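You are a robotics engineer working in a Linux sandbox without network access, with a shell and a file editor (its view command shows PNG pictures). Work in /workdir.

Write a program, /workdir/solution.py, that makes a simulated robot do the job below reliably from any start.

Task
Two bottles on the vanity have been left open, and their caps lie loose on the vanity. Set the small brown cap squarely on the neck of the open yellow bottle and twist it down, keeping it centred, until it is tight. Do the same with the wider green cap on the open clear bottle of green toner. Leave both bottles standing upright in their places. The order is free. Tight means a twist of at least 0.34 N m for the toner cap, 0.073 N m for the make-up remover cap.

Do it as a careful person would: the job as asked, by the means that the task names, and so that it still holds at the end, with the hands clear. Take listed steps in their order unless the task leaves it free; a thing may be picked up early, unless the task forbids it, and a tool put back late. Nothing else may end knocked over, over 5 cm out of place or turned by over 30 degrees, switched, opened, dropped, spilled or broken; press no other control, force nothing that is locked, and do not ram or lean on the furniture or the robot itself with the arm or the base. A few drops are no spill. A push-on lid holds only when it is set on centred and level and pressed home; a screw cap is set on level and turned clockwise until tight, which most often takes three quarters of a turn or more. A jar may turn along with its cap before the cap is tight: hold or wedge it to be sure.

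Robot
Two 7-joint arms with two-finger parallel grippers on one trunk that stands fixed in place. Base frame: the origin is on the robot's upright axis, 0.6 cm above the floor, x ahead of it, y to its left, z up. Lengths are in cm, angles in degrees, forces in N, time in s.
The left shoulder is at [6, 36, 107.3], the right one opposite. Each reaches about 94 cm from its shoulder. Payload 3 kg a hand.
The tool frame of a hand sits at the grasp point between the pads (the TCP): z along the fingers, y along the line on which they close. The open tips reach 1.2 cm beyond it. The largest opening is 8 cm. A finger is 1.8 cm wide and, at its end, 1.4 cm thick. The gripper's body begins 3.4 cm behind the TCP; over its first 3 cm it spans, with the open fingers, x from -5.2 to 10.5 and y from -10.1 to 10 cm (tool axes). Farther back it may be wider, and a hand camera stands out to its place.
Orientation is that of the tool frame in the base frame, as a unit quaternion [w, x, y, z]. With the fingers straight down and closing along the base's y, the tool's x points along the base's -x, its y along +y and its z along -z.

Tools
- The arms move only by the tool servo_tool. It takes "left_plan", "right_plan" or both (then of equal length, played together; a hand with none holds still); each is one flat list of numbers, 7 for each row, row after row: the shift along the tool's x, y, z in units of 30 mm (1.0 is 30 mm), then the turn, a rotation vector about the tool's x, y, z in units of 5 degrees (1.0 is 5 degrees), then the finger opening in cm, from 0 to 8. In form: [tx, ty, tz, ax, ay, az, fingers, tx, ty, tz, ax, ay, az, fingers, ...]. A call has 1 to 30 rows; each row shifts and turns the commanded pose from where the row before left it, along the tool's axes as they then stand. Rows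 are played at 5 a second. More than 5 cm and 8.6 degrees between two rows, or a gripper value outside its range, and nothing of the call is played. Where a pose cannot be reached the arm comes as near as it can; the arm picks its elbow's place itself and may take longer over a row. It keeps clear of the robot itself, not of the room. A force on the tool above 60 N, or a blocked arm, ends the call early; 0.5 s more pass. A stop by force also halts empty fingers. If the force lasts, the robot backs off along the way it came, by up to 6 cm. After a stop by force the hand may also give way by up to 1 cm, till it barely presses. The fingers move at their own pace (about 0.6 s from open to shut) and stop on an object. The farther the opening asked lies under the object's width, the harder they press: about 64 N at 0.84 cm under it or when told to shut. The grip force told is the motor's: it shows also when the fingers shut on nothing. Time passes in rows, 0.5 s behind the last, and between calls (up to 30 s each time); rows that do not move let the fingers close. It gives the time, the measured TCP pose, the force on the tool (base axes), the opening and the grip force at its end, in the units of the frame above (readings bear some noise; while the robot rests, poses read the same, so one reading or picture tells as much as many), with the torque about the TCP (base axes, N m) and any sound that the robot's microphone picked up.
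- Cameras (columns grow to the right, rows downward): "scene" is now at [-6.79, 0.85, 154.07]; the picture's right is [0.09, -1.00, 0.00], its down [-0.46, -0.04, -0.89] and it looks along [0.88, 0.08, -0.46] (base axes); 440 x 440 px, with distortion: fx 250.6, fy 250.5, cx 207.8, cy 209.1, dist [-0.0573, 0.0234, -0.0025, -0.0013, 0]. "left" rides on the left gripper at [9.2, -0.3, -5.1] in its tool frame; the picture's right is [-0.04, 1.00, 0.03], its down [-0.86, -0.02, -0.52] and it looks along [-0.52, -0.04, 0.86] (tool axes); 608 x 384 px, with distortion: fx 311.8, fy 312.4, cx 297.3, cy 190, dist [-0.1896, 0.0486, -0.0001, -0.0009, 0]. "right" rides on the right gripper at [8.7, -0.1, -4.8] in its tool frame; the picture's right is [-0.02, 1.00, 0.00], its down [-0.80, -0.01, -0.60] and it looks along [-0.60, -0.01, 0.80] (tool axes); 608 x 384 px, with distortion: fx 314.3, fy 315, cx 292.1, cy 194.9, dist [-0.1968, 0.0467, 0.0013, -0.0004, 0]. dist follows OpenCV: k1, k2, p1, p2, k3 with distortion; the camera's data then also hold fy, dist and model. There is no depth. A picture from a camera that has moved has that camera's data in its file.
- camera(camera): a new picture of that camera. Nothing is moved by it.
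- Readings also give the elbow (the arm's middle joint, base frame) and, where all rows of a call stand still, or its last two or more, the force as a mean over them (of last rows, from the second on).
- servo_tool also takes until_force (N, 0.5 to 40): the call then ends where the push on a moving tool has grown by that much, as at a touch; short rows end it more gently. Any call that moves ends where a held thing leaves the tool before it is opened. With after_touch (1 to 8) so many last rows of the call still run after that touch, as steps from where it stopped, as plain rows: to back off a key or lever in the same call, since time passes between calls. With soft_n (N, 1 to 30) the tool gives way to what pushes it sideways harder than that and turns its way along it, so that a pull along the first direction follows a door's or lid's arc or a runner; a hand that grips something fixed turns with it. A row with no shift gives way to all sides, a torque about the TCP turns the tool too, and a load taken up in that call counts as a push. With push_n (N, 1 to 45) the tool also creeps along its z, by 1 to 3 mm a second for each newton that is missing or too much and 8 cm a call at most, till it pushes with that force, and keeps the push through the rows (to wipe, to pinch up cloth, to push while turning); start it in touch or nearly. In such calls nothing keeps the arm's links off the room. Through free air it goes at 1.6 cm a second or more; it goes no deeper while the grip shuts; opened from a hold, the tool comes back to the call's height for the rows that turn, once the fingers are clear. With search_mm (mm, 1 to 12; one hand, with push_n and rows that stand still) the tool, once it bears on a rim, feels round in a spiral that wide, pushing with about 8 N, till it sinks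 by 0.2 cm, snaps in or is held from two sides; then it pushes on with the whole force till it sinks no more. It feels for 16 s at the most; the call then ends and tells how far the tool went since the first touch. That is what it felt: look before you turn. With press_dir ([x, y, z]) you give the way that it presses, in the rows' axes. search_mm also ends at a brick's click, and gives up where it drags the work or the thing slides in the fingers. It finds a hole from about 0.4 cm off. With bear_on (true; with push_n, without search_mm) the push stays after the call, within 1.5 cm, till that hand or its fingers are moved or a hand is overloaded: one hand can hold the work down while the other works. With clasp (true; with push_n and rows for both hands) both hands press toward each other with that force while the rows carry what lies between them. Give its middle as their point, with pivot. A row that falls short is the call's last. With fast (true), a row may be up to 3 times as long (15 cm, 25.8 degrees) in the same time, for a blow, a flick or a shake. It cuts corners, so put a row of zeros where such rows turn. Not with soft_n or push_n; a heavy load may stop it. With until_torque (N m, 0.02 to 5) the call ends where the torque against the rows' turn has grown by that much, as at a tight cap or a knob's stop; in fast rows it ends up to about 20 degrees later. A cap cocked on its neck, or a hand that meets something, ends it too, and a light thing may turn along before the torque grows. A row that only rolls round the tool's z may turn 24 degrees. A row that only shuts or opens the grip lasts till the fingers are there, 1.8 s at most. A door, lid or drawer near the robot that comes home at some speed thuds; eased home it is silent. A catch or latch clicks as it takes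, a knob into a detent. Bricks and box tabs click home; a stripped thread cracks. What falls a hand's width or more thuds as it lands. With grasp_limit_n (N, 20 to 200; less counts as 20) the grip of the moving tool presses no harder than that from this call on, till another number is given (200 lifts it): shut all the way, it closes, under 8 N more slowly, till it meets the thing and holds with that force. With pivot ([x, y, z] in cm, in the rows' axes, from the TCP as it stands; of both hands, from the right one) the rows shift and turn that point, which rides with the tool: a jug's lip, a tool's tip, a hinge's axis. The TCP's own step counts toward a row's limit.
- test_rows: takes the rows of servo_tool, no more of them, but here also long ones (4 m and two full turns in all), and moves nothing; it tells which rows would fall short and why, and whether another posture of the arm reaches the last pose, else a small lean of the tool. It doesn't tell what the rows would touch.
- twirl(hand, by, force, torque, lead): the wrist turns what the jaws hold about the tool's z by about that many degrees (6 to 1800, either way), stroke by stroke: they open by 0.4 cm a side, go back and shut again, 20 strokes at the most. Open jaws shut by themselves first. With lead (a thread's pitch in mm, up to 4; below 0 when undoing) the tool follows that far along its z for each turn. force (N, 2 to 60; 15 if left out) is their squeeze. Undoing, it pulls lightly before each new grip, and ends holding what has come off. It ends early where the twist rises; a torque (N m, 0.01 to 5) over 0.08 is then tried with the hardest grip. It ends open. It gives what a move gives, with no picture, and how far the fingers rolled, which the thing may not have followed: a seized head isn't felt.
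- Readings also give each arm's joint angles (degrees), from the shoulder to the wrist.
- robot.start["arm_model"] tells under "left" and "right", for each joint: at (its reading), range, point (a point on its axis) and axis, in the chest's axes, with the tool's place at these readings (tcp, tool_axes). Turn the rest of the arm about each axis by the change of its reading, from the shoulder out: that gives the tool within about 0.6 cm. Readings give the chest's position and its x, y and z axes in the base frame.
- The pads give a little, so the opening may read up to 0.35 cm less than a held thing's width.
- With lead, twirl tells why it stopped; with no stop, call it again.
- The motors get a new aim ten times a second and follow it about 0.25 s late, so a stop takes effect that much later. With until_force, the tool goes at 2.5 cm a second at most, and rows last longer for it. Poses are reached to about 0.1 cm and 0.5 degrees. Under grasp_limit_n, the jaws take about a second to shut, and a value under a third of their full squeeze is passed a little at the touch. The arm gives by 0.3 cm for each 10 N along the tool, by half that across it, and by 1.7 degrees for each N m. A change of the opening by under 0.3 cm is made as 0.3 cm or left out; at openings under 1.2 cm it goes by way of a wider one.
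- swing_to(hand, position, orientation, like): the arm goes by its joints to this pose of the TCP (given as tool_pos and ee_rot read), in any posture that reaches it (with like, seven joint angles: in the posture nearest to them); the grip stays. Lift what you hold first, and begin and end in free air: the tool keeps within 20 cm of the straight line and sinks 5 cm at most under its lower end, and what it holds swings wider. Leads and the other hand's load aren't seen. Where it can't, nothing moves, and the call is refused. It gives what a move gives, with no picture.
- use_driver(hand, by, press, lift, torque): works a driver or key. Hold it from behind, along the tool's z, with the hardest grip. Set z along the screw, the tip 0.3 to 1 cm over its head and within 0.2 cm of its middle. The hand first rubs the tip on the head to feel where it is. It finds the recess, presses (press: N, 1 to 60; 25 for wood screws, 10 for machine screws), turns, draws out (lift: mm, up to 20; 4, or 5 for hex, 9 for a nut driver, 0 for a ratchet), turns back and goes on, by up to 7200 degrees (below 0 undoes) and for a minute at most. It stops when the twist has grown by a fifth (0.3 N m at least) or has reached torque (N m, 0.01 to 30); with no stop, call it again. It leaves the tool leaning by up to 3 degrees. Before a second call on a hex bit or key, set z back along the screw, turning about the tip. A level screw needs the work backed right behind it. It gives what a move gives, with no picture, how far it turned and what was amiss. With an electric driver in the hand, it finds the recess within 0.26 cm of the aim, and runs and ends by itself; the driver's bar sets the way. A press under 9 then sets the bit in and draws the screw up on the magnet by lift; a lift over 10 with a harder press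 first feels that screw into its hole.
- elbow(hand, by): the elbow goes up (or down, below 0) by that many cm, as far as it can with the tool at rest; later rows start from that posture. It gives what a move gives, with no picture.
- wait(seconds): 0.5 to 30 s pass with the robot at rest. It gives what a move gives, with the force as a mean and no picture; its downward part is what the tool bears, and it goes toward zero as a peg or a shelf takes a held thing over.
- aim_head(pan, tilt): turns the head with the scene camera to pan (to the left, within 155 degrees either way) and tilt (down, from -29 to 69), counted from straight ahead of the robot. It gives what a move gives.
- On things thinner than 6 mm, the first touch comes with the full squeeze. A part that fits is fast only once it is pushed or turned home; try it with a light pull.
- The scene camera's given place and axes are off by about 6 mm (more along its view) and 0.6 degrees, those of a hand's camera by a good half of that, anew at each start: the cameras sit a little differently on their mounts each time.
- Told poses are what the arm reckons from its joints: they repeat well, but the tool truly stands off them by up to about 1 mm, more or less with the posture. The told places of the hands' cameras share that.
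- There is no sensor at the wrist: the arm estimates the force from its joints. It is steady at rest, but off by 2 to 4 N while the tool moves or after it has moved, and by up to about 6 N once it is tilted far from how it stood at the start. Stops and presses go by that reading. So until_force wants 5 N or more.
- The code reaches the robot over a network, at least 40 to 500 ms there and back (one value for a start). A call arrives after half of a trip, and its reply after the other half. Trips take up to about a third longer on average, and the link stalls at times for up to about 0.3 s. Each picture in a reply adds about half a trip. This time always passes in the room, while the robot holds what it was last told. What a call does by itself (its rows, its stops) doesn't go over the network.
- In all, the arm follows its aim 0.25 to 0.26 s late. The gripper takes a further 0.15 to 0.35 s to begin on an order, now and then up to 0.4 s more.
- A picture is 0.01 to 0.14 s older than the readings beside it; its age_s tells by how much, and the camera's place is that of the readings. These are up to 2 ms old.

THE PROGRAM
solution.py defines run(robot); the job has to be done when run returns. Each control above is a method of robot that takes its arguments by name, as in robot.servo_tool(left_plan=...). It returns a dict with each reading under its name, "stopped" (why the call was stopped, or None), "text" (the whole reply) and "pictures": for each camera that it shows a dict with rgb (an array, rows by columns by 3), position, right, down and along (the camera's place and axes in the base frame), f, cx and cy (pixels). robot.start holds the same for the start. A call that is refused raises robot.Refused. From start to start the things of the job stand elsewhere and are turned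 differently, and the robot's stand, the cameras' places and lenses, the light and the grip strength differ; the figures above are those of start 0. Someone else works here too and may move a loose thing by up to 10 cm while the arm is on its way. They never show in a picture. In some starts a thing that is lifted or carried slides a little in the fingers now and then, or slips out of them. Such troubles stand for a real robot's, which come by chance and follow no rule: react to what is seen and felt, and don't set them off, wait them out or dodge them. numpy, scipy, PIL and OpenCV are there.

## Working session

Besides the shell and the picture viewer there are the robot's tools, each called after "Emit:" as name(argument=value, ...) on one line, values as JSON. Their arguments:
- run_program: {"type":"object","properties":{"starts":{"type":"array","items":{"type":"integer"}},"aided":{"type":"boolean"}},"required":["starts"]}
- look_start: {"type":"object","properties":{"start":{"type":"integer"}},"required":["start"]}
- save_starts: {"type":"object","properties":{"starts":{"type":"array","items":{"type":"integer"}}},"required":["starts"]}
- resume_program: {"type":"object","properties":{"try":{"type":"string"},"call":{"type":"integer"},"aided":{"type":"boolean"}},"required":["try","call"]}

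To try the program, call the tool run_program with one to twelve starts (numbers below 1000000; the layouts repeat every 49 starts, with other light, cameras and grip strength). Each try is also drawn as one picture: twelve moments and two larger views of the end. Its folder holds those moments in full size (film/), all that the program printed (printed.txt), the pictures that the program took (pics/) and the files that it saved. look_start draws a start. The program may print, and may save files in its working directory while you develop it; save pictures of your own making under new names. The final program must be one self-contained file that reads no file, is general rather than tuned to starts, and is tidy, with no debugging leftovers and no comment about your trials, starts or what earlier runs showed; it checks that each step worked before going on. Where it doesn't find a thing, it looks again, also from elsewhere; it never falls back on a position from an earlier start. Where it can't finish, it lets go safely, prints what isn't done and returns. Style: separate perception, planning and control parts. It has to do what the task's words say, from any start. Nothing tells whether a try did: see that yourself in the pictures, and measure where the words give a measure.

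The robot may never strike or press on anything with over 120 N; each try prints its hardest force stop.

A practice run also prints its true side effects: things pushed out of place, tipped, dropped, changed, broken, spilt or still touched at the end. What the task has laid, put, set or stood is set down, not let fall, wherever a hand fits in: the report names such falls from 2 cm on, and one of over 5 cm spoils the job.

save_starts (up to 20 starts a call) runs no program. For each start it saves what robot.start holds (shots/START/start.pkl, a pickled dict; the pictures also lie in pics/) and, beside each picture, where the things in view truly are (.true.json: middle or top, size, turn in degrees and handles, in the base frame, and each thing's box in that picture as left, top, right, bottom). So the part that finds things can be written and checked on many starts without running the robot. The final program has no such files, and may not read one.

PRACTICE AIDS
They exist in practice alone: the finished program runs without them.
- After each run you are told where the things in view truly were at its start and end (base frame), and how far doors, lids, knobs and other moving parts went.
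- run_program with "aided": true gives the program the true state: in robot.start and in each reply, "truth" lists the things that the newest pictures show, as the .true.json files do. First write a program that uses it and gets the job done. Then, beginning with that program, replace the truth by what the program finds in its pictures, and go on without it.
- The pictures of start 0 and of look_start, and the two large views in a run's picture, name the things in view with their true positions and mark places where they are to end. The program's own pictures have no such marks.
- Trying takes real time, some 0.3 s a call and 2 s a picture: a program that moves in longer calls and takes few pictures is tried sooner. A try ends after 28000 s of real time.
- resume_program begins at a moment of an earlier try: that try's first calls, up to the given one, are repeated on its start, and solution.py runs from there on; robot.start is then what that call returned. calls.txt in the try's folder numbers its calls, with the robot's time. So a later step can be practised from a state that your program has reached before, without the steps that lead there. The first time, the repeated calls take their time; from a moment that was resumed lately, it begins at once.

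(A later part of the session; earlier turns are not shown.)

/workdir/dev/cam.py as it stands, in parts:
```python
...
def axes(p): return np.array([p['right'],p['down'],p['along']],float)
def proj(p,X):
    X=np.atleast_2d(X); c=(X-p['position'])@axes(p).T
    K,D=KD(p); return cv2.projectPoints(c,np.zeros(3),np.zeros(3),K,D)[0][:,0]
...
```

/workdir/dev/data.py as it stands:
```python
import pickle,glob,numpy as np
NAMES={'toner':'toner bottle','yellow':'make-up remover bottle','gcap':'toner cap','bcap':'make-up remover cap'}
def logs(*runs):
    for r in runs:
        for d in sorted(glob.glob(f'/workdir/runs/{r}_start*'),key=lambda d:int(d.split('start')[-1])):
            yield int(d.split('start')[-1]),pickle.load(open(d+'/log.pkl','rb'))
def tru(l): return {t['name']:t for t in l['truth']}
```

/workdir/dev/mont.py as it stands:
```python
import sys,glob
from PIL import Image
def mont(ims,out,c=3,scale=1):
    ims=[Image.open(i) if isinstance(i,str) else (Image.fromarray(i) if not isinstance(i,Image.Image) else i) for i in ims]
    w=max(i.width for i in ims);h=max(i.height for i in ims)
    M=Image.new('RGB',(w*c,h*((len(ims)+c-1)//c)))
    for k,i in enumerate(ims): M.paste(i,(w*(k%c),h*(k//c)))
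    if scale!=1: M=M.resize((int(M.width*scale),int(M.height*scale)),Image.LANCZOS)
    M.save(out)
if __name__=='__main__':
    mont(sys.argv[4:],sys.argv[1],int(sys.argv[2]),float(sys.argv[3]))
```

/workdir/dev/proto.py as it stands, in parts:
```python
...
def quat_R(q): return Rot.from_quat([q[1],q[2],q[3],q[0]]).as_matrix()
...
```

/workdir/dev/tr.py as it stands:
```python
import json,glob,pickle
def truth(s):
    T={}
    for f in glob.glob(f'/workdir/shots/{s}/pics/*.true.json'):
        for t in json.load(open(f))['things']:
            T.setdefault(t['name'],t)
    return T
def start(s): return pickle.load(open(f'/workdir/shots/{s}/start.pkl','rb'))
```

View /workdir/dev/a.png

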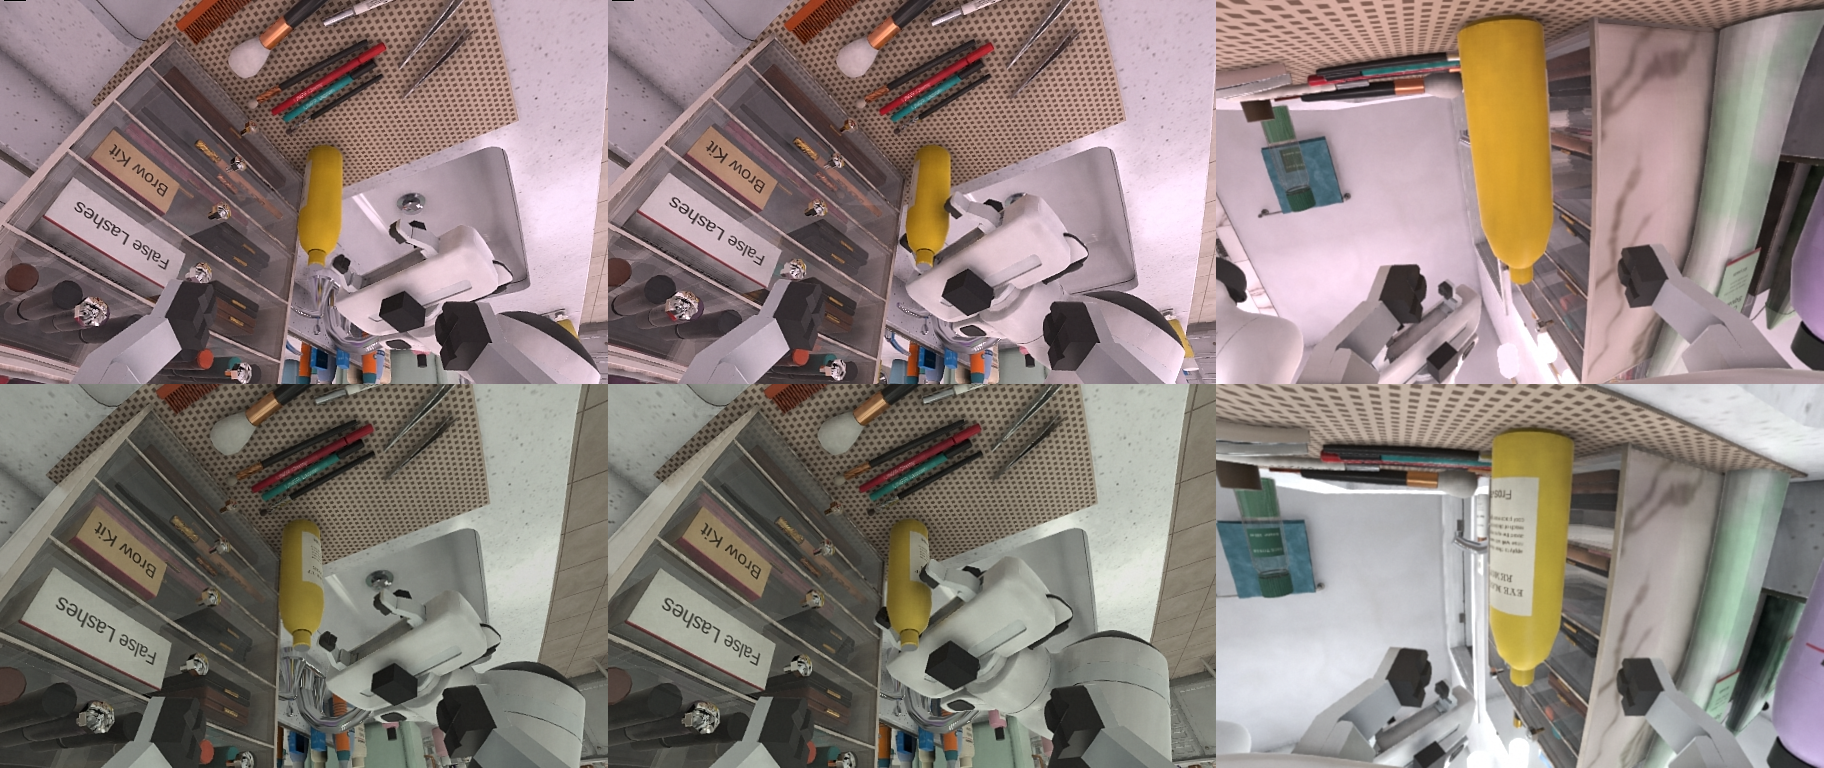

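```bash
cd /workdir/dev; rm a.png; python3 - <<'EOF'
from data import *; from cam import *; from mont import mont
ims=[]
for s,L in logs('010','011'):
    T={}
    for l in L[:6]: T.update(tru(l))
    l=([l for l in L if l['tag']=='s3']+L)[0]
    for k,n in NAMES.items():
        if n not in T: ims.append(np.zeros((120,120,3),np.uint8)); continue
        c=np.array(T[n]['centre']); uv=proj(l['pic'],c)[0]; d=np.linalg.norm(c-l['pic']['position'])
        w=int(l['pic']['f']/d*(22 if k in('toner','yellow') else 9))
        ims.append(cv2.resize(cv2.getRectSubPix(l['pic']['rgb'],(w,w),tuple(map(float,uv))),(120,120),interpolation=cv2.INTER_CUBIC))
mont(ims,'a.png',16,1)
EOF
```

```text
(no output)
```

View /workdir/dev/a.png

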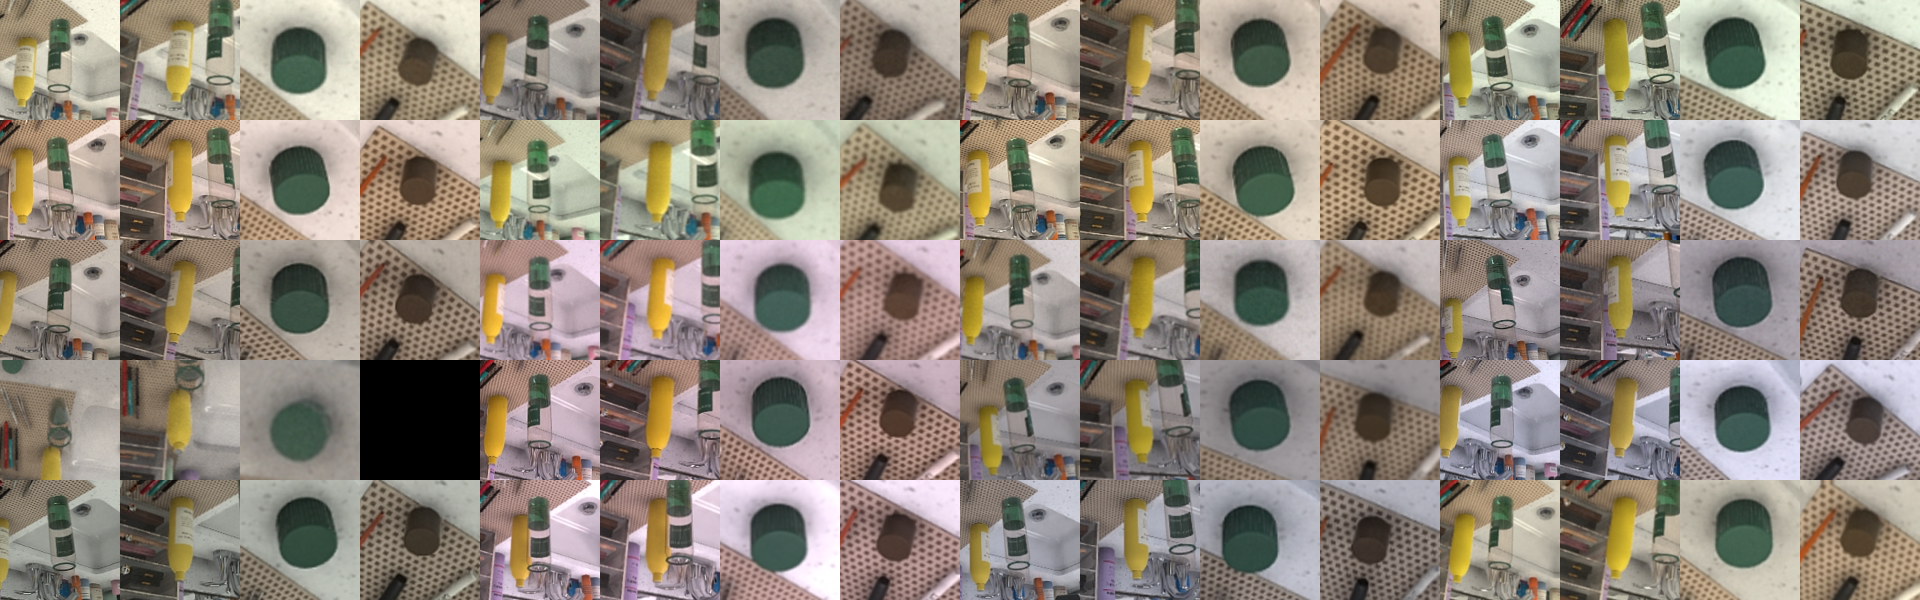

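```bash
cd /workdir/dev; python3 - <<'EOF'
import pickle
from mont import mont
L=pickle.load(open('/workdir/runs/011_start17/log.pkl','rb'))
mont([L[i]['pic']['rgb'] for i in (7,15,23,16,17,18,34,35,36,29,30,33)],'a.png',3,1)
EOF
```

```text
(no output)
```

View /workdir/dev/a.png

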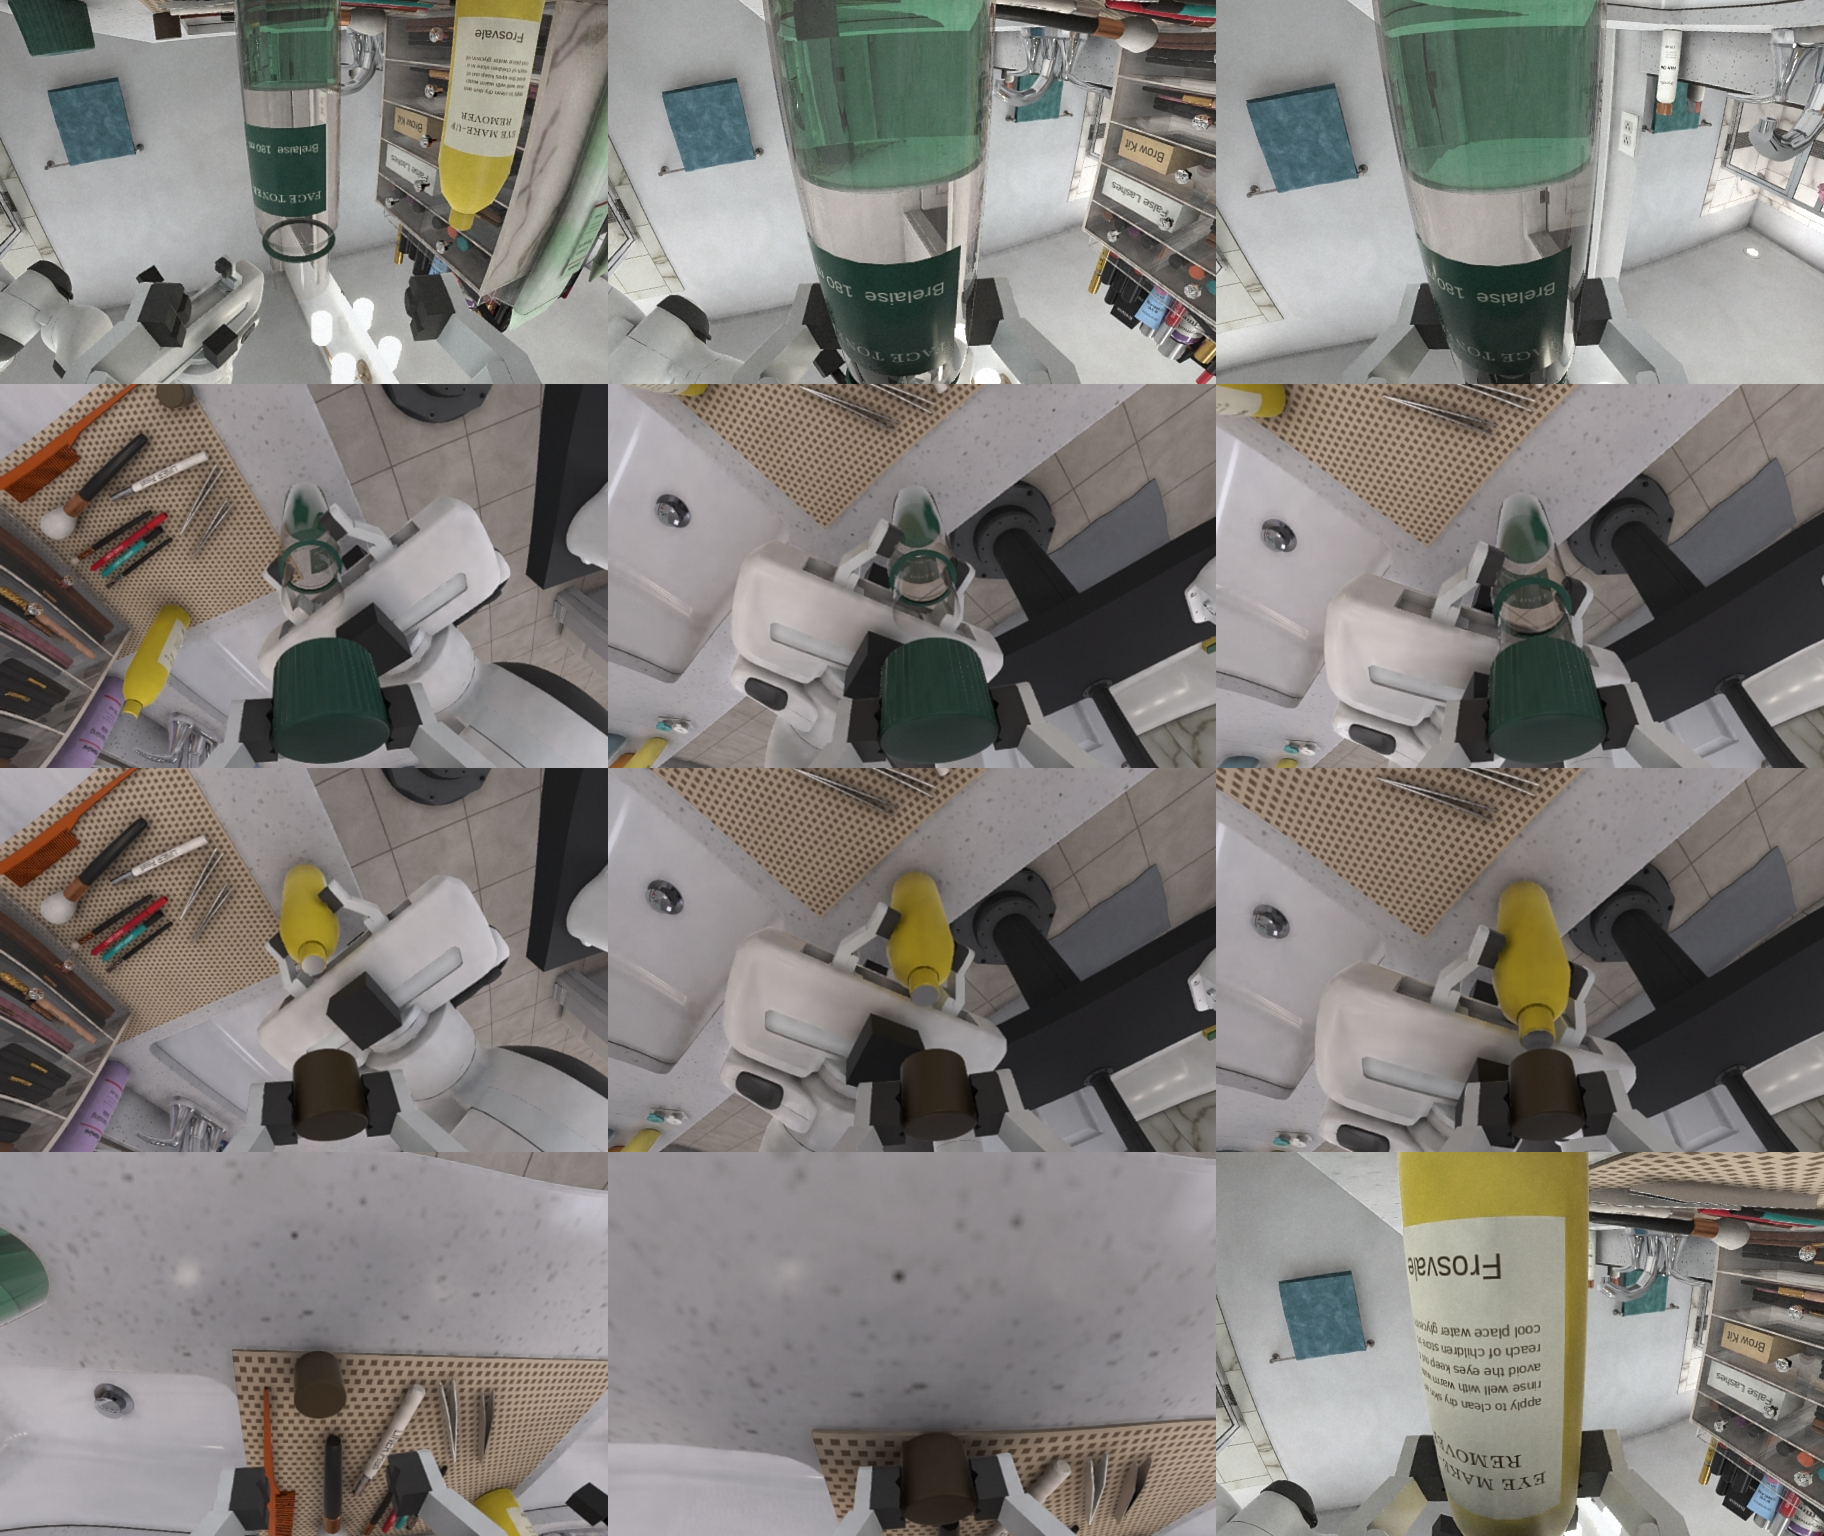

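```bash
cd /workdir/dev; python3 - <<'EOF'
from data import *; from cam import *
np.set_printoptions(suppress=True,precision=2,linewidth=200)
def white(rgb):
    x=cv2.blur(rgb,(3,3))[::3,::3].reshape(-1,3).astype(float)
    x=x[(x.max(1)<250)]; x=x[x.sum(1)>np.median(x.sum(1))]
    c=np.log(x[:,[0,2]]/x[:,[1]])
    H,a,b=np.histogram2d(c[:,0],c[:,1],80,[[-.4,.4]]*2); H=cv2.GaussianBlur(H,(0,0),1.5)
    i,j=np.unravel_index(H.argmax(),H.shape); m=np.array([a[i],b[j]])+.005
    return np.median(x[np.linalg.norm(c-m,axis=1)<.04],0)
for s,L in logs('011'):
    if s in (14,17,22):
        print(s,L[0]['pic']['position'],L[0]['pic']['right'])
        W=np.array([white(l['pic']['rgb']) for l in L if l['cam']=='right'])
        print(W[:,1].astype(int)); print(np.log(W[:,0]/W[:,1])); print(np.log(W[:,2]/W[:,1]))
rows={k:[] for k in('yellow','gtop','gside','btop','bside','liq','mat','matblur')}
for s,L in logs('010','011'):
    if s==13: continue
    T={}
    for l in L[:6]: T.update(tru(l))
    p=[l for l in L if l['tag']=='s3'][0]['pic']; w=white(p['rgb']); im=cv2.blur(p['rgb'].astype(np.float32),(3,3))/w
    def at(X):
        u=proj(p,X)[0].round().astype(int); c=im[u[1],u[0]]; return [c[1],np.log(c[0]/c[1]),np.log(c[2]/c[1])]
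    def C(k): return np.array(T[NAMES[k]]['centre'])
    def tow(k):
        d=p['position']-C(k); d[2]=0; return d/np.linalg.norm(d)
    Z=np.array([0,0,1.])
    rows['yellow'].append(at(C('yellow')+Z*3.3+tow('yellow')*2)); rows['gtop'].append(at(C('gcap')+Z*1.5)); rows['gside'].append(at(C('gcap')+tow('gcap')*2))
    rows['btop'].append(at(C('bcap')+Z*1.2)); rows['bside'].append(at(C('bcap')+tow('bcap')*1.25)); rows['liq'].append(at(C('toner')-Z*6+tow('toner')*2))
    im=cv2.GaussianBlur(p['rgb'].astype(np.float32),(0,0),3)/w
    rows['matblur'].append(at(C('gcap')+[7,10,-1.25]))
for k,v in rows.items():
    if v: v=np.array(v); print(k,'min',v.min(0),'med',np.median(v,0),'max',v.max(0))
EOF
```

```text
14 [ 45.92  -0.12 127.35] [-0.02  1.   -0.09]
[176 156 171 173 186 165 173 184 154 142 172 174 170 168 159 169 173 169 170 161 170 153 177 161 168 171 168 166 156 173]
[0.11 0.13 0.12 0.11 0.12 0.11 0.11 0.12 0.12 0.12 0.15 0.12 0.12 0.12 0.12 0.12 0.12 0.11 0.12 0.12 0.12 0.12 0.12 0.12 0.12 0.12 0.12 0.12 0.13 0.12]
[ 0.07  0.07  0.06  0.07  0.07  0.06  0.07  0.07  0.07  0.07 -0.01  0.07  0.06  0.07  0.07  0.06  0.06  0.06  0.06  0.07  0.07  0.08  0.07  0.06  0.06  0.06  0.06  0.06  0.06  0.07]
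17 [ 45.38  -0.17 127.31] [0.06 1.   0.06]
[156 149 157 152 170 141 147 175 134 137 152 153 154 160 150 154 153 144 150 143 156 143 172 153 145 148 157 147 155 174]
[0.03 0.03 0.03 0.03 0.03 0.03 0.02 0.02 0.03 0.04 0.02 0.02 0.03 0.03 0.03 0.03 0.03 0.02 0.02 0.03 0.03 0.03 0.02 0.02 0.03 0.03 0.03 0.03 0.03 0.03]
[0.02 0.02 0.01 0.03 0.02 0.02 0.02 0.02 0.02 0.01 0.01 0.01 0.01 0.01 0.01 0.01 0.01 0.02 0.02 0.02 0.02 0.02 0.02 0.01 0.01 0.01 0.01 0.01 0.01 0.02]
22 [ 46.04   0.69 126.73] [-0.06  1.   -0.01]
[181 173 182 168 183 191 179 183 186 166 139 166 186 191 192 187 169 168 171 175 180 185 177 176 183 195 185 194 173 180]
[-0.01  0.   -0.01 -0.01 -0.01  0.   -0.01  0.    0.01  0.01  0.04  0.    0.01  0.01  0.01  0.01  0.    0.   -0.01  0.    0.    0.    0.01  0.    0.01  0.01  0.01  0.01  0.01 -0.01]
[0.1  0.1  0.09 0.1  0.09 0.09 0.1  0.09 0.09 0.09 0.06 0.09 0.08 0.08 0.08 0.08 0.08 0.09 0.08 0.09 0.1  0.1  0.09 0.08 0.08 0.07 0.07 0.07 0.08 0.1 ]
yellow min [ 0.74  0.08 -1.4 ] med [ 0.87  0.15 -1.02] max [ 0.97  0.19 -0.78]
gtop min [ 0.46 -0.52 -0.22] med [ 0.49 -0.41 -0.15] max [ 0.54 -0.32 -0.07]
gside min [ 0.26 -0.38 -0.16] med [ 0.32 -0.31 -0.12] max [ 0.37 -0.26 -0.06]
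btop min [ 0.31  0.15 -0.37] med [ 0.33  0.2  -0.25] max [ 0.37  0.24 -0.19]
bside min [ 0.22  0.11 -0.28] med [ 0.28  0.16 -0.19] max [ 0.32  0.22 -0.12]
liq min [ 0.33 -0.5  -0.42] med [ 0.45 -0.35 -0.3 ] max [ 0.64 -0.24 -0.25]
matblur min [ 0.44 -0.28 -0.22] med [ 0.81  0.11 -0.12] max [ 0.86  0.14 -0.08]
```

```bash
cd /workdir/dev; python3 - <<'EOF'
from data import *; from cam import *; from base import *
np.set_printoptions(suppress=True,precision=3,linewidth=200)
for s,L in logs('011'):
    if s in (14,17,22):
      for h in ('right','left'):
        o=[];r=[]
        for l in L:
            if l['cam']!=h: continue
            R=quat_R(l['state'][h+'_ee_rot']); o.append(R.T@(np.array(l['pic']['position'])-l['state'][h+'_tool_pos']))
            r.append(R.T@axes(l['pic']).T)
        o=np.array(o); r=Rot.from_matrix(r); d=(r*r.mean().inv()).as_rotvec(degrees=True)
        print(s,h,o.mean(0),o.std(0),np.abs(o-o.mean(0)).max(0),d.std(0))
print({k:v for k,v in L[0]['pic'].items() if k!='rgb'}); print(L[0]['truth'][0])
import tr
st=tr.start(3); print([k for k in st]); print({k:v for k,v in st['pictures']['right'].items() if k!='rgb'})
print(L[19]['state']['text'])
EOF
```

```text
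14 right [ 9.075 -0.182 -5.317] [0.021 0.018 0.031] [0.055 0.032 0.068] [0.073 0.056 0.069]
14 left [ 8.75   0.44  -5.278] [0.02  0.022 0.037] [0.05 0.04 0.08] [0.061 0.04  0.035]
17 right [ 9.653 -0.208 -5.271] [0.026 0.03  0.033] [0.064 0.082 0.084] [0.078 0.079 0.102]
17 left [ 8.822  0.234 -4.971] [0.017 0.015 0.016] [0.043 0.032 0.033] [0.042 0.028 0.028]
22 right [ 8.951  0.662 -4.718] [0.029 0.024 0.039] [0.058 0.062 0.098] [0.042 0.074 0.074]
22 left [ 8.668 -0.223 -5.204] [0.021 0.021 0.024] [0.046 0.035 0.065] [0.063 0.053 0.042]
{'position': array([ 46.12,   0.63, 127.17]), 'right': array([-0.102,  0.994, -0.033]), 'down': array([0.812, 0.103, 0.575]), 'along': array([ 0.575,  0.032, -0.818]), 'f': 334.3, 'cx': 303.4, 'cy': 180.5, 'fy': 334.0, 'dist': array([-0.2  ,  0.047,  0.001, -0.001,  0.   ]), 'model': 'radial', 'age_s': 0.041}
{'name': 'make-up remover bottle', 'centre': [87.6, 15.2, 93.9], 'size': [4.4, 4.4, 15.2], 'yaw': 103.0, 'tilt': 0, 'foot_top_z': [86.3, 101.5]}
['stopped', 'text', 't', 'left_tool_pos', 'left_ee_rot', 'left_wrist_force', 'left_wrist_torque', 'left_finger_gap', 'left_finger_force', 'left_joint angles', 'left_elbow', 'right_tool_pos', 'right_ee_rot', 'right_wrist_force', 'right_wrist_torque', 'right_finger_gap', 'right_finger_force', 'right_joint angles', 'right_elbow', 'chest position', 'chest axes', 'head pan, tilt', 'pictures', 'arm_model']
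{'position': array([ 59.04, -15.43, 123.  ]), 'right': array([ 0.026,  0.998, -0.062]), 'down': array([0.868, 0.009, 0.497]), 'along': array([ 0.496, -0.067, -0.866]), 'f': 273.5, 'cx': 301.3, 'cy': 193.5, 'fy': 273.1, 'dist': array([-0.195,  0.056, -0.001, -0.001,  0.   ]), 'model': 'radial', 'age_s': 0.039}
t: 93.3
left_tool_pos: [63.27, 9.89, 97.55]
left_ee_rot: [0.539, 0.412, 0.649, -0.345]
left_wrist_force: [9.1, -2.8, -0.4]
left_mean force: [1.6, -1.58, 0.35]
left_wrist_torque: [0.49, 0.34, -0.3]
left_finger_gap: 4.23
left_finger_force: 39.5
left_joint angles: [-1.0, 17.9, 15.2, 126.7, 115.1, 56.2, -149.6]
left_elbow: [23.3, 34.11, 134.89]
right_tool_pos: [63.21, 9.95, 103.12]
right_ee_rot: [-0.001, 0.953, -0.304, -0.003]
right_wrist_force: [-10.2, 0.9, 9.5]
right_mean force: [-1.16, -0.82, 8.43]
right_wrist_torque: [-0.02, -0.07, -0.02]
right_finger_gap: 3.86
right_finger_force: 20.2
right_joint angles: [15.7, 41.7, 34.9, 70.1, -22.8, 75.1, -95.1]
right_elbow: [29.79, -24.39, 126.39]
right joints allow a turn about the tool's z of: [230.0, -120.0]
the right tool went since the first touch: [0.31, 0.0, -0.01]
chest position: [-0.01, 0.01, 107.29]
chest axes: [[1.0, 0.0, 0.0001], [0.0, 1.0, 0.0], [-0.0001, 0.0, 1.0]]
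head pan, tilt: [0.0, 41.9]
```

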